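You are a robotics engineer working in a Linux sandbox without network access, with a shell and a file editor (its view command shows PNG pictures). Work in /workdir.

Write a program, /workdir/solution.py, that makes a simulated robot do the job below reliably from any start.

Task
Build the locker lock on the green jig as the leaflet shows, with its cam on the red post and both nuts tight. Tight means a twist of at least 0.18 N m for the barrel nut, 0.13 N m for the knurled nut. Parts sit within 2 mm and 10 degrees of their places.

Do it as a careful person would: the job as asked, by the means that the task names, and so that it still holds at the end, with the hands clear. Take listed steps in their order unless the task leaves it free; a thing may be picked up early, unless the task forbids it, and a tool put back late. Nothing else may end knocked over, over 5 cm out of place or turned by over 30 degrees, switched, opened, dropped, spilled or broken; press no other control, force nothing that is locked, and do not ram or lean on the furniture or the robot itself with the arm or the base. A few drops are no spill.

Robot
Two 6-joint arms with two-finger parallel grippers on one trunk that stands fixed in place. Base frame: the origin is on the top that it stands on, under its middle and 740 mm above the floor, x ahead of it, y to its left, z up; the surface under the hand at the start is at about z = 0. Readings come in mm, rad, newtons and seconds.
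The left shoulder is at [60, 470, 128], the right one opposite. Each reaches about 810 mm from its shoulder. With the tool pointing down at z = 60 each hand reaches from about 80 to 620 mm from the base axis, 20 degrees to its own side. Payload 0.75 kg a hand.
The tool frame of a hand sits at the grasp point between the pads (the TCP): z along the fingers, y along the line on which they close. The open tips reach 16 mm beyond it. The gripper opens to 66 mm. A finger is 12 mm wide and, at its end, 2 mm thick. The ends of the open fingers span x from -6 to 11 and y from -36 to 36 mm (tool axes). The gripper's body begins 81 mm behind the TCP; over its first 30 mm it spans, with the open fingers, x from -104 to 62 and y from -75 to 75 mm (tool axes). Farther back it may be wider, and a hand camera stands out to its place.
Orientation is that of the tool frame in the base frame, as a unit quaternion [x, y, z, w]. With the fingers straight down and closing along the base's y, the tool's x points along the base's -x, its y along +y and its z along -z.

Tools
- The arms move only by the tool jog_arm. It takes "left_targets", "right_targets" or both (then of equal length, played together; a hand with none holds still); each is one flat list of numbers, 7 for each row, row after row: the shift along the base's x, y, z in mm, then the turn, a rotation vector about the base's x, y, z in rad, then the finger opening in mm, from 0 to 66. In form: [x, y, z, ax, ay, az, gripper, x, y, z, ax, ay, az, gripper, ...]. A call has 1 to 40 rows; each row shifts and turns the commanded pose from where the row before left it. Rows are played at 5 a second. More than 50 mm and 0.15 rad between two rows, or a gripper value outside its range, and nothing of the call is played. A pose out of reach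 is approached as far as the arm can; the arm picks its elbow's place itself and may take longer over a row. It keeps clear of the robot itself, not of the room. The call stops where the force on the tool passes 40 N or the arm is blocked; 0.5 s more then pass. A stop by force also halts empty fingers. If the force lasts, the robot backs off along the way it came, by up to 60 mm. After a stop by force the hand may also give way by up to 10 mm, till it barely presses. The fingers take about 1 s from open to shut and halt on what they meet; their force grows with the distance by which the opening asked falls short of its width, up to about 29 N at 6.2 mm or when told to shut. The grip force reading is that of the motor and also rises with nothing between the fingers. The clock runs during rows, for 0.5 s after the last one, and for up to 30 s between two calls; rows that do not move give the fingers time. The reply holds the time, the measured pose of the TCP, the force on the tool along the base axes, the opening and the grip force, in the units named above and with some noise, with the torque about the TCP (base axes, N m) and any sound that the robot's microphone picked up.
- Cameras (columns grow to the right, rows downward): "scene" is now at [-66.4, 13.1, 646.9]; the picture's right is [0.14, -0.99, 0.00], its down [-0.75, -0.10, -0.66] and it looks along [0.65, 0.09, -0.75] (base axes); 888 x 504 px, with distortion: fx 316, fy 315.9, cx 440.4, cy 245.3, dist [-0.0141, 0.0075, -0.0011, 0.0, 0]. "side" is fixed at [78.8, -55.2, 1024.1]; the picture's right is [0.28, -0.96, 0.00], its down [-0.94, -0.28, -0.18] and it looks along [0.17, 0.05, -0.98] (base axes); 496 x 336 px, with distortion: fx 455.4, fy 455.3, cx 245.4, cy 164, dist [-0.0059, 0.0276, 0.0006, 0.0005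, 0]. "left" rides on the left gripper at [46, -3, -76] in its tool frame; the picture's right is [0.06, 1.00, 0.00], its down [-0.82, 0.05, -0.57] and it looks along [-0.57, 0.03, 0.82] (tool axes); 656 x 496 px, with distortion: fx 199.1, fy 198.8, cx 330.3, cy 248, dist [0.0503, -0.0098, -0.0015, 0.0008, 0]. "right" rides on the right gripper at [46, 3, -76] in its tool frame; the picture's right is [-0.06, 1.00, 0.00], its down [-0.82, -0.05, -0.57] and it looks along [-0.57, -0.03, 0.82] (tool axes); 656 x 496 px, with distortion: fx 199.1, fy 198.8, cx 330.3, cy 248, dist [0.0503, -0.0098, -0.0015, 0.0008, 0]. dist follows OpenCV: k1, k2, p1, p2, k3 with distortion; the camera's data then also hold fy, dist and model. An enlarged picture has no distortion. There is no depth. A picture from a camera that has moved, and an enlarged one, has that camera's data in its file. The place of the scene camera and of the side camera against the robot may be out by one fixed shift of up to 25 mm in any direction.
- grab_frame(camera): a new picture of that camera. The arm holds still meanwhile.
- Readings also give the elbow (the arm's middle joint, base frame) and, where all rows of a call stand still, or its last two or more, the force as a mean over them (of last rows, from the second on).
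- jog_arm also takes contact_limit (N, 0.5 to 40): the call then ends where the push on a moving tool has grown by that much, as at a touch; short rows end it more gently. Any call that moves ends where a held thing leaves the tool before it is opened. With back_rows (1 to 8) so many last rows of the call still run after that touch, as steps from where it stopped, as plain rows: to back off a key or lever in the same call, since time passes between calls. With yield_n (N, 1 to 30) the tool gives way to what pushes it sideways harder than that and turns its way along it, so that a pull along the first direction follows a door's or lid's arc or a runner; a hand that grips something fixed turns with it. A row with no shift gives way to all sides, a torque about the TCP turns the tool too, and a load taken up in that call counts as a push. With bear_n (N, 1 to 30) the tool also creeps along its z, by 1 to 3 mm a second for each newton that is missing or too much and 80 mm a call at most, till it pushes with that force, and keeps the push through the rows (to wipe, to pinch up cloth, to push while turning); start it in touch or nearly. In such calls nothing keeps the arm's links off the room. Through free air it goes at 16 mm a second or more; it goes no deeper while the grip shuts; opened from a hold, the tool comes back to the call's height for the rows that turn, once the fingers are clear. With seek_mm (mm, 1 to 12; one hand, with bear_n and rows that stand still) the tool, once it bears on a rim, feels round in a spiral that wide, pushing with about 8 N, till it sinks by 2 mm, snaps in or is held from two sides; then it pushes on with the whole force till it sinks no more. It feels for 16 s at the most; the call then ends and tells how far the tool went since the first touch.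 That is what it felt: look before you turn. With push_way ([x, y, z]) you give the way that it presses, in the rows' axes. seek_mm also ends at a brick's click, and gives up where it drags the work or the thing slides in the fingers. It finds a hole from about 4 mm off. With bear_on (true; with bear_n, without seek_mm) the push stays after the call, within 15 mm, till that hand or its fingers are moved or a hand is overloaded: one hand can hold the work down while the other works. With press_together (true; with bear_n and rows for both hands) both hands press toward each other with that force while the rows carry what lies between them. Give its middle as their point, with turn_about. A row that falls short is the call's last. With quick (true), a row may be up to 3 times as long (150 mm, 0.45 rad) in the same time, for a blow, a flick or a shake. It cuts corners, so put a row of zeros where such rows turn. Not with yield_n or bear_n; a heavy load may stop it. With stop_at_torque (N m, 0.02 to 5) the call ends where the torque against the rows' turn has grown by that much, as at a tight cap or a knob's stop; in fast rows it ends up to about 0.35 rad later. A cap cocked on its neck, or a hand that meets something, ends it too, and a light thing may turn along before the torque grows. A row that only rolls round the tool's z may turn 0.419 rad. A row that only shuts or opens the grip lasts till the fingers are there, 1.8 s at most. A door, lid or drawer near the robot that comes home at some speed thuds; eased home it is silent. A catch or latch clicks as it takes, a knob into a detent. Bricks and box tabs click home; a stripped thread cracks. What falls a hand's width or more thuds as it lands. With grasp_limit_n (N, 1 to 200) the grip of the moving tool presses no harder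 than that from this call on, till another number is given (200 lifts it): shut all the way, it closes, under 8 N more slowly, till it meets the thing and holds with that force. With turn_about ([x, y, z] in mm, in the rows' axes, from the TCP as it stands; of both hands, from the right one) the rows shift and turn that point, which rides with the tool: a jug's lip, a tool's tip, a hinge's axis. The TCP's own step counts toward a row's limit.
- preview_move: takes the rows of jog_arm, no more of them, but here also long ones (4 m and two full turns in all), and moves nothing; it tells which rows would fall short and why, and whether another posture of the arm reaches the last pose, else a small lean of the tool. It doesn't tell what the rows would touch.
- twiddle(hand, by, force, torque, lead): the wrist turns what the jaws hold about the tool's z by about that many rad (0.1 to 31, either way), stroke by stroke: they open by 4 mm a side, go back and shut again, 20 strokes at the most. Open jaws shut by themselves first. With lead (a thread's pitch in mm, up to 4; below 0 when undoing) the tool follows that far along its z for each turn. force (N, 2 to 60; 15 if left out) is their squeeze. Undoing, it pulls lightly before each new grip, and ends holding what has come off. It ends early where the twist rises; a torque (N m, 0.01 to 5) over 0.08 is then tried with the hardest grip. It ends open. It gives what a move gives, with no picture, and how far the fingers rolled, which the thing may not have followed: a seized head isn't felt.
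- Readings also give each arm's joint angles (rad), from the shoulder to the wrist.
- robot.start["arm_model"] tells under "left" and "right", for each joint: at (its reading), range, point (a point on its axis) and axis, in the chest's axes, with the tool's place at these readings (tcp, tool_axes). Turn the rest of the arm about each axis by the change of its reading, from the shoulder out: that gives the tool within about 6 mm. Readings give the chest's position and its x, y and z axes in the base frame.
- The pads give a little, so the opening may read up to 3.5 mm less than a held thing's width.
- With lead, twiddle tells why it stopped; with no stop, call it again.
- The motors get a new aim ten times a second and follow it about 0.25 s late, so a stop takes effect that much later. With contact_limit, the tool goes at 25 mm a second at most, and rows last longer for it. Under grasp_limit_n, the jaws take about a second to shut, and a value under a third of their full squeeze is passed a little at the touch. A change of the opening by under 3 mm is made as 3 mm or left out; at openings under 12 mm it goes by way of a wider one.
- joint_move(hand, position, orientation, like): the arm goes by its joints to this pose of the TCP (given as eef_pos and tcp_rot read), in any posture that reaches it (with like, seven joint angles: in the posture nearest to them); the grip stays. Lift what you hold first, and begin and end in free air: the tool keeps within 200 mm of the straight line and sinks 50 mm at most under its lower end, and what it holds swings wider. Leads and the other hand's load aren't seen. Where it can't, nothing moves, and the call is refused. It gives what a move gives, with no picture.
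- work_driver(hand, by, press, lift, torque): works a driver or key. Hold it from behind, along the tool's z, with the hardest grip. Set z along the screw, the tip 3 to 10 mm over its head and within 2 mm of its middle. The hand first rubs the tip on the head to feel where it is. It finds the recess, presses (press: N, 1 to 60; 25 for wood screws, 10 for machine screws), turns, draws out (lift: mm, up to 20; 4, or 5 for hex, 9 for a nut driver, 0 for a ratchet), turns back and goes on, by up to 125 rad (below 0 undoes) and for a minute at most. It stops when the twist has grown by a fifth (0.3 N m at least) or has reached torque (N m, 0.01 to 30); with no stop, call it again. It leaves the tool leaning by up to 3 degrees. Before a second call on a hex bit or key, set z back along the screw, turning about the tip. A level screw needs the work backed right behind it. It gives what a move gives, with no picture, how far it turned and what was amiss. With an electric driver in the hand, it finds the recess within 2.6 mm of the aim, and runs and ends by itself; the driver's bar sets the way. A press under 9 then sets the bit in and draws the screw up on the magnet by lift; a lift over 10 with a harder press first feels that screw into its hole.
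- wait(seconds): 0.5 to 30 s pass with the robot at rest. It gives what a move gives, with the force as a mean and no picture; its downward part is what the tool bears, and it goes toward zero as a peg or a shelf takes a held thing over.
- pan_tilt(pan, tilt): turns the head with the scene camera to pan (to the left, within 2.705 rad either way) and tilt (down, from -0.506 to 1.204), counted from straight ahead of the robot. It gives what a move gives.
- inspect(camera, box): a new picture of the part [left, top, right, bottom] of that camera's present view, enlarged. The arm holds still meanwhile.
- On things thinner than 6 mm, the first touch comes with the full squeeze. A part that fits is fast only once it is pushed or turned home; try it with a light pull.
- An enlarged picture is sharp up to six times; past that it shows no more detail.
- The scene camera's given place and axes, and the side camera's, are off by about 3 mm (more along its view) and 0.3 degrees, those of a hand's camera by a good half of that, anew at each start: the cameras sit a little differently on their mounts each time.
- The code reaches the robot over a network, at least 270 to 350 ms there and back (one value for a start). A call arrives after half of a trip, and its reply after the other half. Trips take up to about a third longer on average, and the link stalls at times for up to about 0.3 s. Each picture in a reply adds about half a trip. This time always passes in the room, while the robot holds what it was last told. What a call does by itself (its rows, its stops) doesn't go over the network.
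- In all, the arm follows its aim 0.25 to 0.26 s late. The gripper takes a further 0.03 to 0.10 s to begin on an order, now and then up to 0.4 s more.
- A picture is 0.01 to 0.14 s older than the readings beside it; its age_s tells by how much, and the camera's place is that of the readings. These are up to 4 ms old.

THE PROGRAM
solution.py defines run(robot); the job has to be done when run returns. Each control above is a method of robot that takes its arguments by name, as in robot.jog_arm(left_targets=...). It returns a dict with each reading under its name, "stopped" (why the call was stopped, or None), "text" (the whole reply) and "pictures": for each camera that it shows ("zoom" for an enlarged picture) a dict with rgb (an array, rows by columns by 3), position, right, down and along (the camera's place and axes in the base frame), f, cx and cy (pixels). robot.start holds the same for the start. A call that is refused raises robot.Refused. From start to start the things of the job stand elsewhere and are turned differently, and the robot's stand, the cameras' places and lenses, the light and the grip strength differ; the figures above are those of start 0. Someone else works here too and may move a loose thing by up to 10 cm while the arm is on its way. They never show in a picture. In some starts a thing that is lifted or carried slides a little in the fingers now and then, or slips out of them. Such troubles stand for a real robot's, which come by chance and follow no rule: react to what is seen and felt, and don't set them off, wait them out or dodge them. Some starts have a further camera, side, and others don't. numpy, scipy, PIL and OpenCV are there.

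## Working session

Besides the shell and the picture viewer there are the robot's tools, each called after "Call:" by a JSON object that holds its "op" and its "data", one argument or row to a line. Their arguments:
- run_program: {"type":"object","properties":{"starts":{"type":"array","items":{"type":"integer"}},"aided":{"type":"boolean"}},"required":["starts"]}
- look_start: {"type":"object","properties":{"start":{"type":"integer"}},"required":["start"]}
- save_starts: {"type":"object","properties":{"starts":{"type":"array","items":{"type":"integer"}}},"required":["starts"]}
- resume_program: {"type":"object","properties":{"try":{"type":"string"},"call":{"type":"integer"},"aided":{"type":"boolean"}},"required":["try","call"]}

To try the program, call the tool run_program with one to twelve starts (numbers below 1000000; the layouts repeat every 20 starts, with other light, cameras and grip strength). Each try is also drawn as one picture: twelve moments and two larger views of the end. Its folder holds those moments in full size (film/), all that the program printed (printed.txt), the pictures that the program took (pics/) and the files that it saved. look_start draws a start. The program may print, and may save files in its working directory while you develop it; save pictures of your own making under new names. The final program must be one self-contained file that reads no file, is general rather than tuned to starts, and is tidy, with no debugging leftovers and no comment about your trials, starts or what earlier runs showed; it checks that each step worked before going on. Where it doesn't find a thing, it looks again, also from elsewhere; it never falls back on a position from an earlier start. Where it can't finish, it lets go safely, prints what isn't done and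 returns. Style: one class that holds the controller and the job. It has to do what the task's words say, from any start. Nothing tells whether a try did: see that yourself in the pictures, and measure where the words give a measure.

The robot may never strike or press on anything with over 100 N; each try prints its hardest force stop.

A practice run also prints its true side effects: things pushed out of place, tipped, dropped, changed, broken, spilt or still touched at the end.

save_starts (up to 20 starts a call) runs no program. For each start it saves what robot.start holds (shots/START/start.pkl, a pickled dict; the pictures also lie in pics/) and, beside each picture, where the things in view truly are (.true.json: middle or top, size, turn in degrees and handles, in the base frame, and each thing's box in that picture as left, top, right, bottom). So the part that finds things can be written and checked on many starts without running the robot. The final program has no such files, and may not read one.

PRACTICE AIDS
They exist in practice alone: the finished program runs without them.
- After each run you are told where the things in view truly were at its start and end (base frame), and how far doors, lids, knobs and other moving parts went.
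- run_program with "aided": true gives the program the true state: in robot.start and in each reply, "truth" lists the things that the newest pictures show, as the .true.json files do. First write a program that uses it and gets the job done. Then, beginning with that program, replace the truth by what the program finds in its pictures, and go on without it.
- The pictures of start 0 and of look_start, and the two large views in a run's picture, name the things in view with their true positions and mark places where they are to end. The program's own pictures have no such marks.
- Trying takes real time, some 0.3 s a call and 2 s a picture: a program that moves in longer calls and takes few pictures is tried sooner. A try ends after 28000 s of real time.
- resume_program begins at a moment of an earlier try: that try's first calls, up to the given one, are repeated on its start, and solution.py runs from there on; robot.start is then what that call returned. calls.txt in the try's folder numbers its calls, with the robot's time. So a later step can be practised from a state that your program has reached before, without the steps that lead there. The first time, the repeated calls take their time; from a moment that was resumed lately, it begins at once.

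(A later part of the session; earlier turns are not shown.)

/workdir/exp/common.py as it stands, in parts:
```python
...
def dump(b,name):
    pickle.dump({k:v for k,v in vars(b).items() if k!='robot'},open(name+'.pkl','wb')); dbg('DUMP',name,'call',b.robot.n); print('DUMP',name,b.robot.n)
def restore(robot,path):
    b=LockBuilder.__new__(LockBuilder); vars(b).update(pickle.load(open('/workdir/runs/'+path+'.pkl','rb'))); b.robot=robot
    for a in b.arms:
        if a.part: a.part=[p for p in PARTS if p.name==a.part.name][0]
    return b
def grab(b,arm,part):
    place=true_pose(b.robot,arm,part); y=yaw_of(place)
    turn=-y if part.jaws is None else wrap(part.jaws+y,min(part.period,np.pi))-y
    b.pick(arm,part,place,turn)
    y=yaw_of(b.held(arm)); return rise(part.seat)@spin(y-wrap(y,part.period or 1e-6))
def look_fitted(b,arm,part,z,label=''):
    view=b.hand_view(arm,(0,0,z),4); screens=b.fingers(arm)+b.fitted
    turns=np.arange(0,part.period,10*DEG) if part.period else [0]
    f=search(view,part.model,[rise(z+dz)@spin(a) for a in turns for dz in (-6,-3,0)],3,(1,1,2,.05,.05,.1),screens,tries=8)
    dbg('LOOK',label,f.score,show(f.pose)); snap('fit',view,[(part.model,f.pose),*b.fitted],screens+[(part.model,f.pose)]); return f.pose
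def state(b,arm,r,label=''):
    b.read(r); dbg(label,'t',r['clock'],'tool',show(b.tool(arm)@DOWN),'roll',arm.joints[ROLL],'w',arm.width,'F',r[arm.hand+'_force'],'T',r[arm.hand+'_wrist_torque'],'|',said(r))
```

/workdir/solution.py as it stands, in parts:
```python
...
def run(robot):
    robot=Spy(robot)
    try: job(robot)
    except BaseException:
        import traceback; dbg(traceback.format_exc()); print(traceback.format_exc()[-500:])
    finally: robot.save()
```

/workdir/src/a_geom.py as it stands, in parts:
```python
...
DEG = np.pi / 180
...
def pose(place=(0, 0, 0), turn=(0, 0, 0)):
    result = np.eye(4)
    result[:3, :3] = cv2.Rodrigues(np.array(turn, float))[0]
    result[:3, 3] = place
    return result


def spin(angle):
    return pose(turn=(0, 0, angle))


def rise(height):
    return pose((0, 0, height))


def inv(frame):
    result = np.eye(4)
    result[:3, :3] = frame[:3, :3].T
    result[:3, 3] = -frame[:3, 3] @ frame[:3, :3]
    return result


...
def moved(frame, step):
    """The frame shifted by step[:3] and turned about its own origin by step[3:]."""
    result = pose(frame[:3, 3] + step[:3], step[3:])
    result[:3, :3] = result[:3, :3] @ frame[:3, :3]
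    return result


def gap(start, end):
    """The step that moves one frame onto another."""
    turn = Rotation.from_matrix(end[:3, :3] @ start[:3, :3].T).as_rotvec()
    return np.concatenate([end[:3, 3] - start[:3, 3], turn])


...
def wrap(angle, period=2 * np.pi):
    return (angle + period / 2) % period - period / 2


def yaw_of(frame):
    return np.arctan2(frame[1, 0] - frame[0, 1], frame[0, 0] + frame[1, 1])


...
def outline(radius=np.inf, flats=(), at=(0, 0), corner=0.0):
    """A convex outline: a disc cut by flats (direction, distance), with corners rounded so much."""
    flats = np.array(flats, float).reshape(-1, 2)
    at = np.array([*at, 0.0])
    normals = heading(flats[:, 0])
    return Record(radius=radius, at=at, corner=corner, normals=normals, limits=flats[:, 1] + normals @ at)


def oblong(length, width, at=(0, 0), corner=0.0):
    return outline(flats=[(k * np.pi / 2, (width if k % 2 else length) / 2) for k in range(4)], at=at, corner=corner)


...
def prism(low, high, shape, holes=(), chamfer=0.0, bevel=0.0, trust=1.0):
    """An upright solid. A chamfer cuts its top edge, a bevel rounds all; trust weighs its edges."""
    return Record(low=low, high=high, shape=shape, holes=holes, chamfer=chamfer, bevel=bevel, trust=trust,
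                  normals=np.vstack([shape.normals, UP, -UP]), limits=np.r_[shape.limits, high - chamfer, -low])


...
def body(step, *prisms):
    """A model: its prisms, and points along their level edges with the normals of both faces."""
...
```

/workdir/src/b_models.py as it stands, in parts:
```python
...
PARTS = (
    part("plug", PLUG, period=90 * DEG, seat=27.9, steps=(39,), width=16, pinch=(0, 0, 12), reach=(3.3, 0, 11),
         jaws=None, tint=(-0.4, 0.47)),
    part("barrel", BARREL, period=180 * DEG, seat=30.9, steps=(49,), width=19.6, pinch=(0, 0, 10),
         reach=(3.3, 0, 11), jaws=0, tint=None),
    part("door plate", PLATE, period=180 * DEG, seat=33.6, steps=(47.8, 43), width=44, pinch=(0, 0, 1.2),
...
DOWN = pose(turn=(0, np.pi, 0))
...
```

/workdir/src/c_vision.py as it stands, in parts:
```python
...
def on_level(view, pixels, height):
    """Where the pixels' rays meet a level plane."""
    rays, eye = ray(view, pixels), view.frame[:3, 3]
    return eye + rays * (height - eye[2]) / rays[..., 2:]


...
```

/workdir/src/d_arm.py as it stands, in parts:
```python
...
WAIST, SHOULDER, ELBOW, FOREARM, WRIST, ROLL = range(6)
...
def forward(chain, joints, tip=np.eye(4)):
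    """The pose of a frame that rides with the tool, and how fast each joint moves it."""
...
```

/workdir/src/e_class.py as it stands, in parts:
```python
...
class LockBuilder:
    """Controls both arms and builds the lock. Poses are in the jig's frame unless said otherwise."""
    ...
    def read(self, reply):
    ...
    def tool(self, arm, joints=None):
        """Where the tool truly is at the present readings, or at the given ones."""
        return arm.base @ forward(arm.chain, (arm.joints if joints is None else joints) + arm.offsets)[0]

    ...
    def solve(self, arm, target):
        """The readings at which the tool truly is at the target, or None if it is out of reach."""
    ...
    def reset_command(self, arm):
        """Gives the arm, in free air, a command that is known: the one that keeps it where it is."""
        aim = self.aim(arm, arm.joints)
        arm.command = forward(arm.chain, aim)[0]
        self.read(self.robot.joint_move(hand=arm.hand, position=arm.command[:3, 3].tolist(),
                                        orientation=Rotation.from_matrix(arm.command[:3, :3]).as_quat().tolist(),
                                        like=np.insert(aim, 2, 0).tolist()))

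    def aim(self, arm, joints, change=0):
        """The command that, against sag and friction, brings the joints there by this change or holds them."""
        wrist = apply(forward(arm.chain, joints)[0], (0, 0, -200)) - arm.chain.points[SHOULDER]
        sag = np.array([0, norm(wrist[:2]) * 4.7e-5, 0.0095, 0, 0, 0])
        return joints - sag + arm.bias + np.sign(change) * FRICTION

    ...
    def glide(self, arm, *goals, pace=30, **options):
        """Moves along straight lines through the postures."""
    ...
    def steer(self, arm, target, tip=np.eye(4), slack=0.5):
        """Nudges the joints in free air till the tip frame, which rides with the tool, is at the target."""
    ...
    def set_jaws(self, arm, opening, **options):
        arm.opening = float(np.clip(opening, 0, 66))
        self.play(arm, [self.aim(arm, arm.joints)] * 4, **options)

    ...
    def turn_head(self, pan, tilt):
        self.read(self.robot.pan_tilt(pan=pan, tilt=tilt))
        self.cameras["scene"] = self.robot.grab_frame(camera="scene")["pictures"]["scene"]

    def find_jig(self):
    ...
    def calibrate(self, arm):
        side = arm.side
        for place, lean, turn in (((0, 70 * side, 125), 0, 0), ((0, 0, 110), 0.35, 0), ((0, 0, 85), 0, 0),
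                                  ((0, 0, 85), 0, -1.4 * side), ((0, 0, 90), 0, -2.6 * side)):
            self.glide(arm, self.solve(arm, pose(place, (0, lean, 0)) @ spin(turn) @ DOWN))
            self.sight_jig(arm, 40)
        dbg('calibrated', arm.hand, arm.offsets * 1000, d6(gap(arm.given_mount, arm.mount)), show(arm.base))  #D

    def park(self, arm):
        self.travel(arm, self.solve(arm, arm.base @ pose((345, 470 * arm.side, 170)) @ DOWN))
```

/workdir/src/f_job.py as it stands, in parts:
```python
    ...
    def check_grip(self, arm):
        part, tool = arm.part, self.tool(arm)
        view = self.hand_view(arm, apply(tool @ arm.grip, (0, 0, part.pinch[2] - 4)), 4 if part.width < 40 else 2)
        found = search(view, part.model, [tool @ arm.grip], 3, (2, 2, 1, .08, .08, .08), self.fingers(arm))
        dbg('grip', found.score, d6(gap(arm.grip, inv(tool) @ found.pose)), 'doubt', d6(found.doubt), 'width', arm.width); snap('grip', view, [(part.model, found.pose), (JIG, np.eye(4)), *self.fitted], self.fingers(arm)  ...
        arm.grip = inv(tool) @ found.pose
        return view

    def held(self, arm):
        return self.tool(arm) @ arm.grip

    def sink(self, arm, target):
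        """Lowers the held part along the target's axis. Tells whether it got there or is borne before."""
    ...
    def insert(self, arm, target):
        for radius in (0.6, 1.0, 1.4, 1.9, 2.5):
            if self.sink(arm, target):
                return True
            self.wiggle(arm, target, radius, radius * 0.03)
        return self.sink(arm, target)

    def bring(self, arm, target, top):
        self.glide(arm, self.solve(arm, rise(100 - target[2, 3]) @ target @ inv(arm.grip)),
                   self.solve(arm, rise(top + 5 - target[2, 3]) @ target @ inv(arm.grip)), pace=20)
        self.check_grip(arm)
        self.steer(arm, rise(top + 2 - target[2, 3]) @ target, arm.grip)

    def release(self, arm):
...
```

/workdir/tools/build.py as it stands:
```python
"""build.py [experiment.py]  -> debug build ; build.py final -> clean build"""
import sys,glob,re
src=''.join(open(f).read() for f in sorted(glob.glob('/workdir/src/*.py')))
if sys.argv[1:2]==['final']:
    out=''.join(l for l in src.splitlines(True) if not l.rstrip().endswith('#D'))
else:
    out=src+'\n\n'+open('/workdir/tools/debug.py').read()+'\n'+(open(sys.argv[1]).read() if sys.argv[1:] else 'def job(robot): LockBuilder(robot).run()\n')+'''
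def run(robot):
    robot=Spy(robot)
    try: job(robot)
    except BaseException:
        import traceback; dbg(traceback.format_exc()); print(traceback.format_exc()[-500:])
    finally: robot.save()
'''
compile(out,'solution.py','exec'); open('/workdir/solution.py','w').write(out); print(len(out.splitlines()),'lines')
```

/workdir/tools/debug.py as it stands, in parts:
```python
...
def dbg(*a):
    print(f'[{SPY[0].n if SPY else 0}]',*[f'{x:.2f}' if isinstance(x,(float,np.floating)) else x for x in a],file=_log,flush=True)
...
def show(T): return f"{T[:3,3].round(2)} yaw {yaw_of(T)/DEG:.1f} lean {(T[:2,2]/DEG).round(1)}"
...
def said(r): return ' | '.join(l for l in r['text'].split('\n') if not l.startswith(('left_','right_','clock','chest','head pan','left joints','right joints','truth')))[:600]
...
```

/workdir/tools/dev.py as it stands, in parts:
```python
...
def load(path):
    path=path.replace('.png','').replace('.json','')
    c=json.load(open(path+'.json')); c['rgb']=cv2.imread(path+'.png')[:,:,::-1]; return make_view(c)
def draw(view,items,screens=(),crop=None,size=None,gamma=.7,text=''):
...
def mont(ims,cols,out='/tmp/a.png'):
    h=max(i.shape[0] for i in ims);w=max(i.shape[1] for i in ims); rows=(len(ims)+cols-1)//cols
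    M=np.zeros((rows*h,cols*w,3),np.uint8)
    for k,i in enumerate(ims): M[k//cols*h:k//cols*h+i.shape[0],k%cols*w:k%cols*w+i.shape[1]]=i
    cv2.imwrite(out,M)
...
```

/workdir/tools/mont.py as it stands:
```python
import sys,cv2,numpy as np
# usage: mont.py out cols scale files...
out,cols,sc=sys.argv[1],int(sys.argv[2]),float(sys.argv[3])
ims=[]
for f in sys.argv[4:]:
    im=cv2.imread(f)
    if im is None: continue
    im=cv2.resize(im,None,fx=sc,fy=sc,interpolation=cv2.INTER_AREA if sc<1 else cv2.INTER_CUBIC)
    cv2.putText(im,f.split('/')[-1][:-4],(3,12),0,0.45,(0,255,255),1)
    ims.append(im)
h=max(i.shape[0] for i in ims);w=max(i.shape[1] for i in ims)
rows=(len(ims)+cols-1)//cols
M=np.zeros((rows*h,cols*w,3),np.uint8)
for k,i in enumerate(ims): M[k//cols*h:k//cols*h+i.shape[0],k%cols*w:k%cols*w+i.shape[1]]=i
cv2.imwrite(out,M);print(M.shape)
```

View /tmp/a.png

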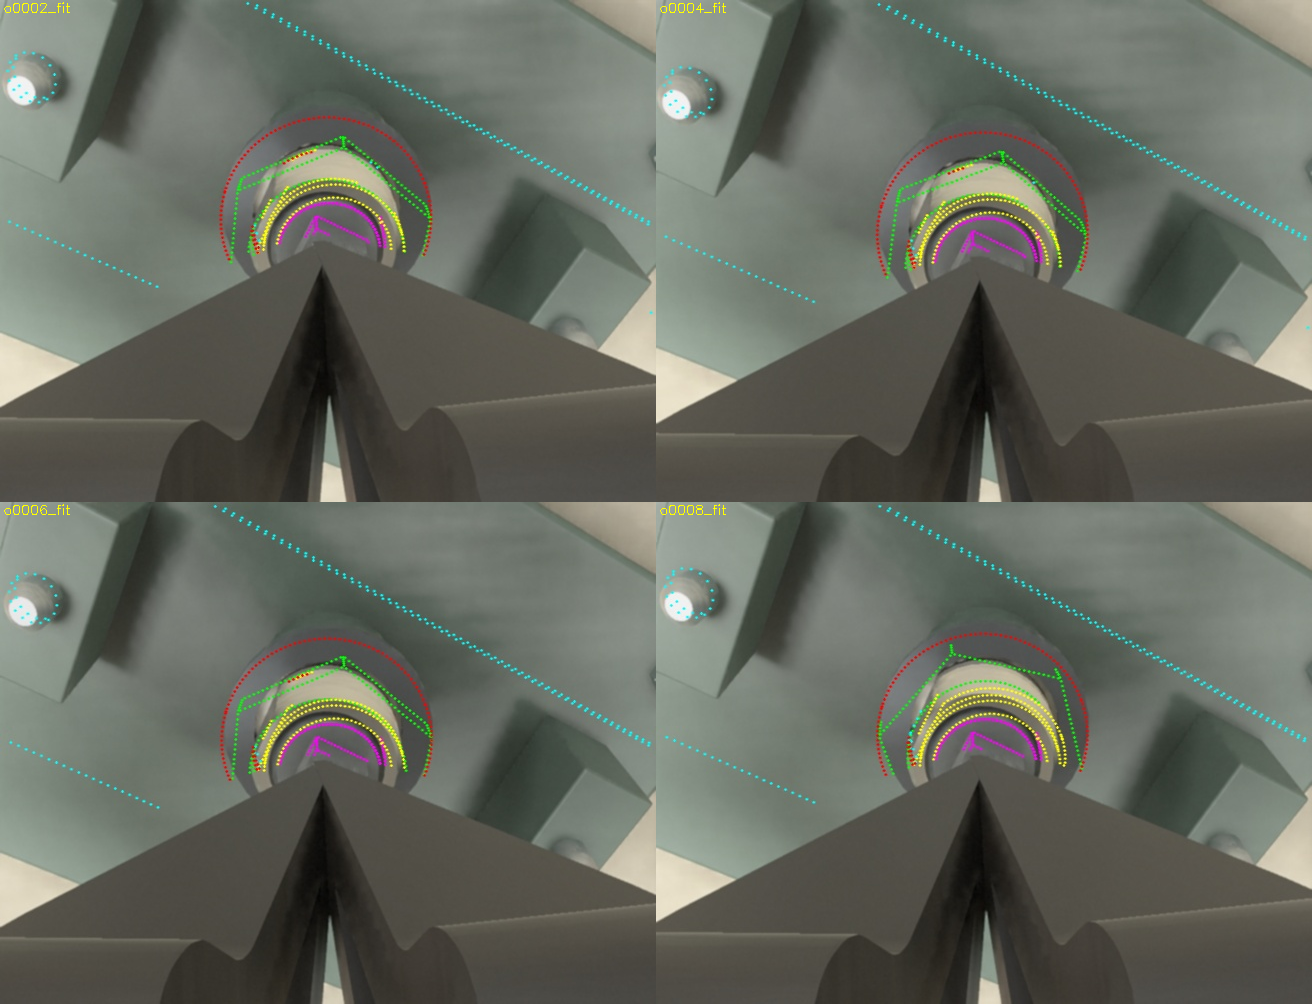

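```bash
cd /workdir
cat > exp/e5.py <<'E'
exec(open('/workdir/exp/common.py').read())
def job(robot):
    b=LockBuilder(robot)
    for a in b.arms: b.reset_command(a); b.park(a)
    b.turn_head(0,1.1); b.find_jig(); L,R=b.arms
    b.calibrate(R); b.park(R); b.calibrate(L)
    T=grab(b,L,PARTS[0]); T=rise(T[2,3])@spin(np.pi/2); b.bring(L,T,39)
    ok=b.insert(L,T); b.check_grip(L); b.release(L)
    for a,i in ((R,1),(L,2),(R,3),(R,4)):
        if i<4: b.park(L if a is R else R)
        robot.grab_frame(camera='scene')
        T=grab(b,a,PARTS[i]); b.bring(a,T,63); b.glide(a,b.solve(a,rise(PARTS[i].steps[0]+5-T[2,3])@T@inv(a.grip)),pace=4)
        ok=b.insert(a,T) if i<3 else b.sink(a,T); b.check_grip(a); dump(b,f'in{i}')
        if i<4: b.release(a)
    z=46.5
    for by in (1.0,6.28,12,20):
        r=robot.twiddle(hand='right',by=by,force=15,torque=0.25,lead=2.0); state(b,R,r,f'tw{by}')
        z=look_fitted(b,R,PARTS[4],z)[2,3]
E
python tools/build.py exp/e5.py
```

```text
937 lines
```

Call:
{"op": "run_program", "data": {
  "starts": [16],
  "aided": true
}}

```text
start 16: the program ran to its end; ended at 440 s after 202 calls; force stops 0; side effects: cl washer is still touched; cl nut is still touched; picture: runs/015_start16/film.png
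truly, at the start (base frame, mm): locker plug middle [349.0, 94.0, 17.0], turned 71.0 degrees; threaded barrel middle [368.0, -171.0, 9.0], turned -136.0 degrees; door plate middle [126.0, 157.0, 21.0], turned -78.0 degrees; large washer middle [218.0, -140.0, 20.0], turned -86.0 degrees; drive washer middle [222.0, -195.0, 20.0], turned -86.0 degrees; locking cam middle [244.0, -249.0, 21.0], turned -86.0 degrees; barrel nut middle [151.0, -152.0, 4.0], turned 40.0 degrees; knurled nut middle [357.0, -246.0, 5.0], turned -51.0 degrees; leaflet middle [525.0, -75.0, 133.0], turned -88.0 degrees; washer board middle [248.0, -193.0, 10.0], turned -86.0 degrees; locker parts board middle [154.0, 163.0, 10.0], turned -78.0 degrees; sealed carton middle [570.0, 424.0, 98.0], turned -99.0 degrees
truly, at the end (base frame, mm): locker plug middle [274.0, 96.0, 17.0], turned 71.0 degrees; threaded barrel middle [216.0, -10.0, 37.0], turned -98.0 degrees; door plate middle [215.0, -10.0, 35.0], turned -90.0 degrees; large washer middle [215.0, -10.0, 38.0], turned -90.0 degrees; drive washer middle [222.0, -195.0, 20.0], turned -86.0 degrees; locking cam middle [244.0, -249.0, 21.0], turned -86.0 degrees; barrel nut middle [216.0, -10.0, 46.0], turned -103.0 degrees; knurled nut middle [357.0, -246.0, 5.0], turned -51.0 degrees; washer board middle [248.0, -193.0, 10.0], turned -86.0 degrees; locker parts board middle [154.0, 163.0, 10.0], turned -78.0 degrees; sealed carton middle [570.0, 424.0, 98.0], turned -99.0 degrees; sealed carton middle [570.0, 430.0, 33.0], turned -94.0 degrees; leaflet middle [525.0, -75.0, 133.0], turned -88.0 degrees
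DUMP in1 100
DUMP in2 132
DUMP in3 164
DUMP in4 194
```

```bash
cd /workdir && grep -E "released|DUMP|tw|LOOK|STOP|SAID|Error|Trouble" $(tools/last)/debug.txt | cut -c1-700; python tools/mont.py /tmp/a.png 2 1 $(tools/last)/o*fit.jpg
```

```text
[72] released 0.14 [-3.63 -3.91 26.  ] yaw 93.1 lean [0.1 0.5]
[100] DUMP in1 call 100
[103] released 0.75 [-0.08  0.62 27.72] yaw 0.3 lean [-0.5  0.4]
[132] DUMP in2 call 132
[135] released 0.71 [ 0.12 -0.04 33.7 ] yaw -0.1 lean [-0.6 -0.3]
[164] DUMP in3 call 164
[167] released 0.75 [ 0.4   0.93 36.19] yaw 3.3 lean [-0.4  0.1]
[194] DUMP in4 call 194
[195] tw1.0 t 307.70 tool [-0.32  0.16 58.15] yaw -27.0 lean [-0.1  1.1] roll 1.74 w 41.20 F [-1.7, -3.0, 3.4] T [-0.07, -0.05, 0.03] | fingers rolled: 0.995 | strokes: 1
[196] LOOK  0.90 [-0.01 -0.24 43.24] yaw 3.3 lean [0. 0.]
[197] tw6.28 t 377.70 tool [ 2.03 -0.09 54.3 ] yaw -103.6 lean [1.4 2.8] roll 3.06 w 65.80 F [-2.8, -7.7, -0.4] T [0.25, -0.01, -0.02] | fingers rolled: 1.798 | strokes: 4
[198] LOOK  0.88 [ 1.07  0.35 42.77] yaw 18.3 lean [0.  0.2]
[199] tw12 t 408.90 tool [ 0.94 -1.68 53.59] yaw -103.7 lean [2.2 2.9] roll 3.06 w 30.70 F [-1.4, 3.7, 2.4] T [-0.27, 0.01, -0.02] | fingers rolled: 0.052 | strokes: 3 | stopped: the arm has no room for the strokes
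[200] LOOK  0.87 [ 1.33  0.12 42.87] yaw 17.4 lean [0.7 0.2]
[201] tw20 t 439.60 tool [ 1.13 -2.21 53.99] yaw -104.4 lean [2.8 2.7] roll 3.06 w 30.60 F [-0.4, 5.6, 2.7] T [-0.34, 0.04, 0.01] | fingers rolled: 0.052 | strokes: 3 | stopped: the arm has no room for the strokes
[202] LOOK  0.87 [ 1.49 -0.27 43.22] yaw 17.0 lean [0.7 0.2]
(1004, 1312, 3)
```

```bash
cd /workdir && cat >> exp/common.py <<'E'
def roll_by(b,arm,angle,step=0.4,**opt):
    n=int(abs(angle)/step-1e-6)+1; ax=arm.command[:3,2]*angle/n; ax=ax.round(4)
    r=b.robot.jog_arm(**{arm.hand+'_targets':[0,0,0,*ax.tolist(),arm.opening]*n},**opt); b.read(r)
    arm.command=arm.reading if r['stopped'] else moved(arm.command,np.r_[0,0,0,ax*n])
    dbg(f'roll {angle:.2f}','t',r['clock'],'tool',show(b.tool(arm)@rise(13.5)@DOWN),f'q {arm.joints[ROLL]:.3f} lag {1000*gap(arm.reading,arm.command)[5]:.0f}','w',arm.width,'g',r[arm.hand+'_grasp_force'],'Fz',r[arm.hand+'_force'][2],'T',r[arm.hand+'_wrist_torque'][2],'|',said(r))
    return r
E
cat > exp/e6.py <<'E'
exec(open('/workdir/exp/common.py').read())
def job(robot):
    b=restore(robot,'015_start16/in4'); L,R=b.arms; N=PARTS[4]
    b.read(robot.start); b.check_grip(R); dbg(show(b.held(R)),R.joints)
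    sgn=np.sign(forward(R.chain,R.joints)[1][3:,ROLL]@R.reading[:3,2]); dbg('sign',sgn)
    for k in range(12):
        r=roll_by(b,R,2.8-sgn*R.joints[ROLL],0.4 if k<4 else 0.15,stop_at_torque=0.08)
        if r['stopped']: break
        z=(b.tool(R)@rise(13.5))[2,3]-4
        b.set_jaws(R,42)
        roll_by(b,R,-5*np.pi/3)
        P=look_fitted(b,R,N,z+3)
        y=yaw_of(b.tool(R)@DOWN); y+=wrap(yaw_of(P)+30*DEG-y,60*DEG)
        b.steer(R,rise(P[2,3]+4.5+13.5)@spin(y)@DOWN)
        b.set_jaws(R,0,grasp_limit_n=12)
    b.set_jaws(R,0,grasp_limit_n=200)
    for k in range(40): roll_by(b,R,0.02 if k<25 else 0.05)
    b.set_jaws(R,42); P=look_fitted(b,R,N,41)
E
python tools/build.py exp/e6.py
```

```text
937 lines
```

Call:
{"op": "resume_program", "data": {
  "try": "015_start16",
  "call": 194,
  "aided": true
}}

```text
start 16: the program ran to its end; ended at 443 s after 85 calls; force stops 0; side effects: cl door is still touched; picture: runs/016_start16/film.png
truly, at the start (base frame, mm): locker plug middle [349.0, 94.0, 17.0], turned 71.0 degrees; threaded barrel middle [368.0, -171.0, 9.0], turned -136.0 degrees; door plate middle [126.0, 157.0, 21.0], turned -78.0 degrees; large washer middle [218.0, -140.0, 20.0], turned -86.0 degrees; drive washer middle [222.0, -195.0, 20.0], turned -86.0 degrees; locking cam middle [244.0, -249.0, 21.0], turned -86.0 degrees; barrel nut middle [151.0, -152.0, 4.0], turned 40.0 degrees; knurled nut middle [357.0, -246.0, 5.0], turned -51.0 degrees; leaflet middle [525.0, -75.0, 133.0], turned -88.0 degrees; washer board middle [248.0, -193.0, 10.0], turned -86.0 degrees; locker parts board middle [154.0, 163.0, 10.0], turned -78.0 degrees; sealed carton middle [570.0, 424.0, 98.0], turned -99.0 degrees
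truly, at the end (base frame, mm): locker plug middle [274.0, 96.0, 17.0], turned 71.0 degrees; threaded barrel middle [227.0, -8.0, 44.0], turned -88.0 degrees; door plate middle [225.0, -8.0, 40.0], turned -80.0 degrees; large washer middle [226.0, -9.0, 41.0], turned -97.0 degrees; drive washer middle [222.0, -195.0, 20.0], turned -86.0 degrees; locking cam middle [244.0, -249.0, 21.0], turned -86.0 degrees; barrel nut middle [228.0, -8.0, 46.0], turned 39.0 degrees; knurled nut middle [357.0, -246.0, 5.0], turned -51.0 degrees; locker parts board middle [154.0, 163.0, 10.0], turned -78.0 degrees; washer board middle [248.0, -193.0, 10.0], turned -86.0 degrees; sealed carton middle [570.0, 424.0, 98.0], turned -99.0 degrees; sealed carton middle [570.0, 430.0, 33.0], turned -94.0 degrees; leaflet middle [525.0, -75.0, 133.0], turned -88.0 degrees
```

```bash
cd /workdir && cat $(tools/last)/debug.txt | cut -c1-330
```

```text
[1] grip 0.87 [-0.01  0.    0.01 -0.   -0.03 -0.03] doubt [0.08 0.05 0.15 0.25 0.25 0.24] width 26.00
[1] [ 0.3   0.01 43.61] yaw 60.0 lean [-0.3 -0.1] [ 1.27  0.54  1.37 -0.05  1.24  0.75]
[1] sign 1.00
[2] roll 2.05 t 304.70 tool [-0.36  0.13 46.33] yaw -86.9 lean [0.1 1. ] q 2.784 lag -12 w 26.00 g 33.10 Fz 2.30 T 0.07 | 
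[4] roll -5.24 t 309.90 tool [-0.08  0.25 45.7 ] yaw -147.6 lean [0.2 1. ] q -2.443 lag 12 w 42.00 g 0.10 Fz -3.00 T -0.02 | 
[5] LOOK  0.92 [-0.08 -0.34 42.81] yaw 3.6 lean [-0.  -0.1]
[6]   steer [  0. -15.  20.   0. -22. -22.] [-0.  5. -3.  0. -0. -1.] [ 0.03  0.57 -1.67 -0.13 -0.04  0.07]
[7]   steer [ 0. -3.  0.  0.  4.  0.] [ 0. -0.  2.  2. -3. -0.] [-0.47  0.31 -0.38 -0.03  0.02  0.05]
[9] roll 5.27 t 320.50 tool [-0.95 -0.14 47.5 ] yaw -87.0 lean [0.2 0.1] q 2.781 lag -14 w 26.50 g 9.30 Fz 0.50 T 0.06 | 
[11] roll -5.24 t 325.70 tool [-1.73  0.7  47.44] yaw -147.3 lean [ 0.5 -0.1] q -2.452 lag 8 w 41.50 g 0.00 Fz -1.10 T 0.07 | 
[12] LOOK  0.90 [ 0.13 -0.25 41.1 ] yaw 5.8 lean [-0.  0.]
[13]   steer [ -4.   4.   0.   0.   0. -58.] [-2. -5.  1.  2.  1. -0.] [ 0.47 -0.36  2.11  0.08  0.58 -0.1 ]
[14]   steer [ 1.  4.  0.  0. -2.  0.] [-0.  2. -1.  1.  2.  0.] [-0.21 -0.37 -0.96 -0.22  0.72 -0.07]
[15]   steer [ 0. -2.  0.  0. -1.  0.] [-0.  2. -1.  6. -2. -3.] [-0.89  0.8  -0.71  0.11  0.95 -0.04]
[16]   steer [  4.  -2.   0. -17.   3.   9.] [-2.  0.  0. -0.  3. -4.] [ 0.9  -0.91 -0.23 -0.43  0.13  0.08]
[17]   steer [ 2.  0.  0.  0. -3.  0.] [-3. -1.  0.  1. -0. -3.] [ 1.02 -0.41 -0.06 -0.25  0.11  0.25]
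[18]   steer [2. 0. 0. 0. 0. 0.] [-1.  0. -0. -0. -2. -0.] [ 0.7   0.05 -0.24 -0.18  0.06  0.34]
[20] roll 5.31 t 339.60 tool [-0.44  0.74 46.  ] yaw -87.4 lean [0.2 0. ] q 2.787 lag -10 w 26.50 g 9.60 Fz 0.50 T 0.08 | 
[22] roll -5.24 t 344.90 tool [-1.14  0.92 45.9 ] yaw -148.2 lean [ 0.2 -0. ] q -2.435 lag 16 w 41.50 g 0.00 Fz -0.80 T 0.01 | 
[23] LOOK  0.88 [ 0.02 -0.31 39.83] yaw 3.6 lean [-0.1 -0.2]
[24]   steer [ -3.   3.   0.   0.   2. -33.] [ 2. -3.  1.  1.  4.  3.] [-1.42 -0.48  1.17 -0.37  0.43 -0.1 ]
[25]   steer [-2.  2.  0.  0. -5.  0.] [-3.  2. -1.  6. -3. -4.] [ 0.4   0.69 -0.69 -0.01  0.65 -0.29]
[26]   steer [ 0. -1.  0.  0.  4.  0.] [ 0.  1.  1.  1.  3. -0.] [-0.32 -1.02 -0.58 -0.44  0.83 -0.3 ]
[27]   steer [ 0. -1.  0.  0. -5.  0.] [ 0.  1. -1. -0.  3.  0.] [-0.31 -0.36 -0.16 -0.26  0.77 -0.28]
[29] roll 5.27 t 356.60 tool [-0.78  0.09 45.06] yaw -87.7 lean [0.7 0.2] q 2.786 lag -12 w 26.50 g 10.50 Fz 0.20 T 0.07 | 
[31] roll -5.24 t 361.90 tool [-1.    0.64 45.67] yaw -148.2 lean [0.8 0.1] q -2.443 lag 11 w 41.50 g 0.00 Fz -0.60 T 0.01 | 
[32] LOOK  0.90 [-0.52 -0.37 38.67] yaw 3.5 lean [ 0.1 -0. ]
[33]   steer [ -2.   5.   0.   0.   0. -31.] [ 0. -2.  1.  0. -1. -0.] [-0.19  0.12  0.81 -0.25  0.91  0.02]
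[35] roll 5.28 t 379.40 tool [-0.04  0.19 44.61] yaw -88.4 lean [0.9 0.2] q 2.795 lag -2 w 26.50 g 9.90 Fz -0.80 T 0.03 | 
[37] roll -5.24 t 384.60 tool [-0.98  0.75 45.39] yaw -149.1 lean [1.  0.1] q -2.429 lag 12 w 41.50 g 0.10 Fz 0.50 T 0.02 | 
[38] LOOK  0.85 [ 0.03 -0.7  38.82] yaw 2.7 lean [ 0.1 -0.1]
[39]   steer [  5.   4.   0. -17.   0. -21.] [-1.  1. -1.  2.  0. -0.] [ 0.49  0.3  -0.04 -0.61  0.3  -0.12]
[40]   steer [1. 0. 0. 0. 2. 0.] [ 1.  0. -0. -2. -1.  1.] [-0.02  0.16 -0.25 -0.74  0.22 -0.07]
[42] roll 5.25 t 395.90 tool [-0.01  0.44 43.16] yaw 74.3 lean [0.1 0.6] q -0.033 lag 0 w 26.60 g 9.70 Fz 2.20 T -0.13 | stopped in row 17 (right hand): the torque grew by the amount asked; the commanded pose is now the measured one
[44] roll 0.02 t 398.50 tool [-0.01  0.34 44.27] yaw 74.4 lean [0.1 0.6] q -0.035 lag -19 w 26.00 g 32.40 Fz -5.40 T 0.08 | 
[45] roll 0.02 t 399.50 tool [ 0.01  0.48 44.65] yaw 73.9 lean [-0.1  0.7] q -0.023 lag -29 w 26.00 g 31.80 Fz -5.80 T 0.17 | 
[46] roll 0.02 t 400.50 tool [-0.19  0.46 44.82] yaw 72.9 lean [-0.1  0.7] q -0.005 lag -34 w 26.00 g 32.20 Fz -7.40 T 0.26 | 
[47] roll 0.02 t 401.60 tool [-0.16  0.46 45.01] yaw 71.7 lean [-0.2  0.7] q 0.017 lag -31 w 26.00 g 32.00 Fz -6.70 T 0.27 | 
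[48] roll 0.02 t 402.60 tool [-0.22  0.49 45.11] yaw 70.8 lean [-0.3  0.7] q 0.033 lag -37 w 26.00 g 31.80 Fz -6.00 T 0.25 | 
[49] roll 0.02 t 403.60 tool [-0.04  0.23 45.43] yaw 69.8 lean [-0.3  0.8] q 0.051 lag -40 w 26.00 g 32.20 Fz -8.60 T 0.31 | 
[50] roll 0.02 t 404.70 tool [-0.03  0.33 45.71] yaw 68.7 lean [-0.3  0.8] q 0.070 lag -40 w 26.00 g 31.70 Fz -5.50 T 0.29 | 
[51] roll 0.02 t 405.70 tool [-0.01  0.37 45.82] yaw 67.7 lean [-0.4  0.7] q 0.089 lag -43 w 26.00 g 32.40 Fz -7.20 T 0.39 | 
[52] roll 0.02 t 406.80 tool [-0.03  0.45 45.81] yaw 66.3 lean [-0.4  0.7] q 0.114 lag -37 w 26.00 g 31.80 Fz -4.70 T 0.31 | 
[53] roll 0.02 t 407.80 tool [-0.02  0.48 45.92] yaw 65.7 lean [-0.3  0.7] q 0.122 lag -47 w 26.00 g 32.50 Fz -5.50 T 0.43 | 
[54] roll 0.02 t 408.90 tool [-0.02  0.46 46.  ] yaw 64.5 lean [-0.4  0.7] q 0.145 lag -46 w 26.00 g 31.60 Fz -3.30 T 0.35 | 
[55] roll 0.02 t 409.90 tool [-0.    0.57 46.2 ] yaw 63.6 lean [-0.4  0.7] q 0.161 lag -51 w 26.00 g 32.40 Fz -7.10 T 0.45 | 
[56] roll 0.02 t 411.00 tool [ 0.01  0.58 46.29] yaw 62.6 lean [-0.5  0.7] q 0.180 lag -53 w 26.10 g 32.10 Fz -7.30 T 0.47 | 
[57] roll 0.02 t 412.10 tool [-0.04  0.91 46.56] yaw 61.2 lean [-0.6  0.7] q 0.206 lag -48 w 26.10 g 32.40 Fz -4.90 T 0.47 | 
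[58] roll 0.02 t 413.10 tool [-0.04  0.9  46.67] yaw 60.6 lean [-0.6  0.7] q 0.216 lag -57 w 26.10 g 32.30 Fz -4.60 T 0.55 | 
[59] roll 0.02 t 414.10 tool [ 0.05  0.89 46.76] yaw 59.4 lean [-0.6  0.7] q 0.237 lag -56 w 26.10 g 32.40 Fz -5.20 T 0.58 | 
[60] roll 0.02 t 415.20 tool [ 0.05  0.98 46.85] yaw 58.5 lean [-0.6  0.7] q 0.253 lag -60 w 26.10 g 32.20 Fz -3.90 T 0.60 | 
[61] roll 0.02 t 416.20 tool [ 0.04  1.   46.95] yaw 57.3 lean [-0.6  0.6] q 0.274 lag -61 w 26.20 g 32.40 Fz -4.60 T 0.61 | 
[62] roll 0.02 t 417.30 tool [ 0.15  1.03 47.06] yaw 56.2 lean [-0.6  0.6] q 0.293 lag -62 w 26.20 g 32.90 Fz -3.80 T 0.65 | 
[63] roll 0.02 t 418.30 tool [ 0.37  0.7  47.02] yaw 54.9 lean [-0.8  0.7] q 0.318 lag -58 w 26.20 g 32.80 Fz -3.30 T 0.62 | 
[64] roll 0.02 t 419.40 tool [ 0.38  0.71 47.12] yaw 54.0 lean [-0.8  0.7] q 0.332 lag -65 w 26.20 g 32.60 Fz -5.90 T 0.73 | 
[65] roll 0.02 t 420.40 tool [ 0.39  0.73 47.22] yaw 53.2 lean [-0.8  0.7] q 0.347 lag -69 w 26.30 g 33.10 Fz -4.80 T 0.71 | 
[66] roll 0.02 t 421.50 tool [ 0.69  0.86 47.34] yaw 51.6 lean [-0.9  0.6] q 0.374 lag -62 w 26.40 g 33.00 Fz -3.70 T 0.69 | 
[67] roll 0.02 t 422.50 tool [ 0.79  0.97 47.45] yaw 50.6 lean [-0.8  0.6] q 0.391 lag -65 w 26.60 g 32.60 Fz -1.80 T 0.64 | 
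[68] roll 0.02 t 423.50 tool [ 0.49  1.   47.74] yaw 49.3 lean [-0.8  0.6] q 0.415 lag -60 w 26.90 g 33.10 Fz -8.60 T 0.68 | 
[69] roll 0.05 t 424.50 tool [ 0.48  1.01 47.94] yaw 47.0 lean [-0.8  0.6] q 0.456 lag -71 w 27.20 g 33.50 Fz -4.20 T 0.76 | 
[70] roll 0.05 t 425.60 tool [ 0.18  0.6  48.04] yaw 44.0 lean [-0.8  0.8] q 0.508 lag -69 w 27.60 g 33.30 Fz -4.40 T 0.78 | 
[71] roll 0.05 t 426.70 tool [-0.16  0.09 48.11] yaw 40.9 lean [-1.1  1. ] q 0.567 lag -64 w 28.10 g 33.50 Fz -5.10 T 0.66 | 
[72] roll 0.05 t 427.70 tool [-0.58 -0.31 48.2 ] yaw 38.0 lean [-1.   1.1] q 0.618 lag -63 w 28.30 g 33.50 Fz -4.90 T 0.67 | 
[73] roll 0.05 t 428.70 tool [-1.24 -0.75 48.14] yaw 34.7 lean [-0.8  1.3] q 0.674 lag -56 w 28.50 g 32.70 Fz -6.30 T 0.63 | 
[74] roll 0.05 t 429.70 tool [-1.92 -1.2  48.24] yaw 31.6 lean [-0.9  1.5] q 0.731 lag -52 w 28.70 g 32.50 Fz -6.50 T 0.50 | 
[75] roll 0.05 t 430.80 tool [-2.48 -1.38 48.54] yaw 28.7 lean [-0.9  1.6] q 0.782 lag -51 w 28.70 g 32.70 Fz -6.20 T 0.45 | 
[76] roll 0.05 t 432.40 tool [-7.16 -2.87 48.54] yaw 23.7 lean [-0.1  2.1] q 0.869 lag -13 w 22.20 g 32.90 Fz -0.90 T -0.03 | 
[77] roll 0.05 t 433.50 tool [-7.79 -2.79 48.75] yaw 21.6 lean [-0.   2.1] q 0.908 lag -26 w 21.20 g 29.10 Fz -3.30 T 0.11 | 
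[78] roll 0.05 t 434.50 tool [-8.6  -2.73 48.66] yaw 18.6 lean [-0.1  2.2] q 0.963 lag -25 w 20.50 g 27.30 Fz -1.10 T 0.03 | 
[79] roll 0.05 t 436.00 tool [-9.32 -2.61 49.17] yaw 15.9 lean [0.  2.2] q 1.009 lag -26 w 19.50 g 31.30 Fz -0.20 T 0.14 | 
[80] roll 0.05 t 437.90 tool [-3.48  2.77 53.38] yaw 12.2 lean [-0.6  0.8] q 1.068 lag 0 w 0.00 g 25.80 Fz 2.40 T 0.00 | stopped in row 1 (right hand): the held thing left the tool; the commanded pose is now the measured one
[81] roll 0.05 t 438.90 tool [-3.48  2.76 53.47] yaw 9.9 lean [-0.6  0.8] q 1.108 lag -10 w 0.00 g 25.90 Fz 1.40 T 0.02 | 
[82] roll 0.05 t 439.90 tool [-3.48  2.74 53.46] yaw 6.9 lean [-0.7  0.8] q 1.162 lag -7 w 0.00 g 25.60 Fz 0.10 T 0.04 | 
[83] roll 0.05 t 440.90 tool [-3.5   2.84 53.56] yaw 3.9 lean [-0.6  0.8] q 1.215 lag -5 w 0.00 g 25.70 Fz 0.10 T 0.00 | 
[85] LOOK  0.18 [-1.16  0.08 34.95] yaw 0.2 lean [-1.1  0.6]
[85] calls 85 real 162 in robot 160
```

```bash
cd /workdir
cat > /tmp/t.py <<'E'
import sys; sys.path.insert(0,'/workdir/tools')
from dev import *
for s in range(20):
    T={}
    for f in glob.glob(f'shots/{s}/pics/*.true.json'):
        j=json.load(open(f)); j=j if isinstance(j,list) else j.get('things',j)
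        for t in j: T[t['name']]=t
    v=load(f'shots/{s}/pics/000_scene.png'); L=np.log(v.image+6); red=cv2.GaussianBlur(L[...,0]-L[...,1]-np.abs(L[...,1]-L[...,2]),(0,0),2)
    p=on_level(v,cv2.minMaxLoc(red)[3],35)-[47,0,0]
    j=json.load(open(f'shots/{s}/pics/000_scene.true.json')); j=j if isinstance(j,list) else j.get('things',j)
    t=[t for t in j if t['name']=='large washer'][0]; b=np.array(t['box']); p-=on_level(v,(b[:2]+b[2:])/2,20)-t['centre']
    l=T['leaflet']; c=T.get('sealed carton',{}).get('centre',[0])[0]
    print(s,'jig',p[:2].round(),f"L{np.hypot(p[0]-60,p[1]-470):.0f} R{np.hypot(p[0]-60,p[1]+470):.0f}",'leaf',l['centre'][:2],l['yaw'],'carton',c,'cam',v.frame[:3,3].round(),'f',v.f,v.size)
E
python /tmp/t.py; ls runs/008_start4/pics | grep png | tr '\n' ' '
```

```text
0 jig [321.  -5.] L542 R533 leaf [594.0, -98.0] -82.0 carton 0 cam [-66.  13. 647.] f 316.0 [888 504]
1 jig [226.  -4.] L503 R494 leaf [507.0, 51.0] -84.0 carton 570.0 cam [-86. -27. 630.] f 360.6 [888 504]
2 jig [273.  43.] L477 R556 leaf [515.0, -16.0] -88.0 carton 0 cam [-86.  -6. 626.] f 353.5 [888 504]
3 jig [220.  -8.] L504 R489 leaf [517.0, -72.0] -94.0 carton 570.0 cam [-72.  -5. 639.] f 373.5 [888 504]
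4 jig [117.  45.] L429 R518 leaf [353.0, 105.0] -94.0 carton 470.0 cam [-95.   6. 619.] f 431.7 [888 504]
5 jig [172.  -5.] L488 R479 leaf [430.0, 77.0] -101.0 carton 520.0 cam [-98.  20. 619.] f 321.3 [888 504]
6 jig [275.  47.] L474 R560 leaf [560.0, 106.0] -85.0 carton 0 cam [-73.  20. 640.] f 396.9 [888 504]
7 jig [227.  -4.] L502 R495 leaf [508.0, -19.0] -87.0 carton 570.0 cam [-88. -12. 625.] f 420.5 [888 504]
8 jig [326.  -5.] L544 R536 leaf [591.0, -34.0] -99.0 carton 670.0 cam [-86.  -3. 626.] f 362.9 [888 504]
9 jig [221.  -7.] L503 R491 leaf [493.0, -96.0] -93.0 carton 570.0 cam [-82.   1. 629.] f 387.7 [888 504]
10 jig [220.  -5.] L501 R492 leaf [490.0, -3.0] -91.0 carton 570.0 cam [-86. -16. 627.] f 341.6 [888 504]
11 jig [306.  -7.] L536 R525 leaf [615.0, -17.0] -88.0 carton 0 cam [-95. -21. 621.] f 388.2 [888 504]
12 jig [120.  44.] L430 R518 leaf [403.0, 55.0] -93.0 carton 470.0 cam [-93.  14. 622.] f 426.9 [888 504]
13 jig [228.  -5.] L504 R494 leaf [486.0, 24.0] -89.0 carton 570.0 cam [-88.  -8. 625.] f 431.9 [888 504]
14 jig [218.  -8.] L503 R488 leaf [493.0, -76.0] -94.0 carton 570.0 cam [-85.   1. 627.] f 345.7 [888 504]
15 jig [173.  44.] L440 R527 leaf [443.0, 158.0] -89.0 carton 520.0 cam [-90.  -0. 622.] f 428.4 [888 504]
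16 jig [224.  -8.] L505 R490 leaf [525.0, -75.0] -88.0 carton 570.0 cam [-88.   7. 624.] f 425.9 [888 504]
17 jig [272.  47.] L473 R558 leaf [551.0, 96.0] -86.0 carton 0 cam [-87.  15. 626.] f 388.0 [888 504]
18 jig [272.  44.] L476 R556 leaf [573.0, 13.0] -91.0 carton 620.0 cam [-85. -23. 629.] f 379.8 [888 504]
19 jig [275.  47.] L475 R560 leaf [553.0, -51.0] -86.0 carton 0 cam [-81.   0. 629.] f 359.4 [888 504]
000_left.png 000_right.png 000_scene.png 000_side.png 005_scene.png 006_zoom.png 007_zoom.png 008_zoom.png 009_zoom.png 010_zoom.png 011_zoom.png 012_zoom.png 013_zoom.png 015_zoom.png 016_zoom.png 020_zoom.png 022_zoom.png 025_zoom.png 027_zoom.png 030_zoom.png 033_zoom.png 036_zoom.png 038_zoom.png 041_zoom.png 043_zoom.png 046_zoom.png 048_zoom.png 054_zoom.png 056_zoom.png 059_zoom.png 061_zoom.png 064_zoom.png 067_zoom.png 070_zoom.png 072_zoom.png 075_zoom.png 077_zoom.png 080_zoom.png 082_zoom.png 
```

```bash
cd /workdir && cat > /tmp/t.py <<'E'
import sys; sys.path.insert(0,'/workdir/tools')
from dev import *
MAST=body(6,prism(0,440,outline(24))); FOOT=body(5,prism(0,8,outline(55)),prism(8,35,oblong(66,66)))
ST=body(6,prism(0,20,outline(106)),prism(20,75,outline(66)),prism(75,150,outline(55)))
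ims=[]
for f in ['shots/14/pics/000_side','shots/13/pics/000_side','shots/11/pics/000_side','shots/12/pics/000_side']:
    v=load(f)
    j=json.load(open(f+'.true.json')); j=j if isinstance(j,list) else j.get('things',j)
    t=[t for t in j if t['name']=='door plate'][0]; b=np.array(t['box']); v.frame[:3,3]-=on_level(v,(b[:2]+b[2:])/2,20)-t['centre']
    ims.append(draw(v,[(MAST,pose((0,0,0),(0,-.23,0))),(FOOT,np.eye(4)),(ST,pose((60,470,0))),(ST,pose((60,-470,0)))],size=740))
for f in ['runs/008_start4/pics/006_zoom','runs/008_start4/pics/020_zoom']:
    v=load(f); ims.append(draw(v,[(MAST,pose((0,0,0),(0,-.23,0))),(FOOT,np.eye(4)),(ST,pose((60,470,0))),(ST,pose((60,-470,0)))],size=740))
mont(ims,2)
E
python /tmp/t.py
```

```text
(no output)
```

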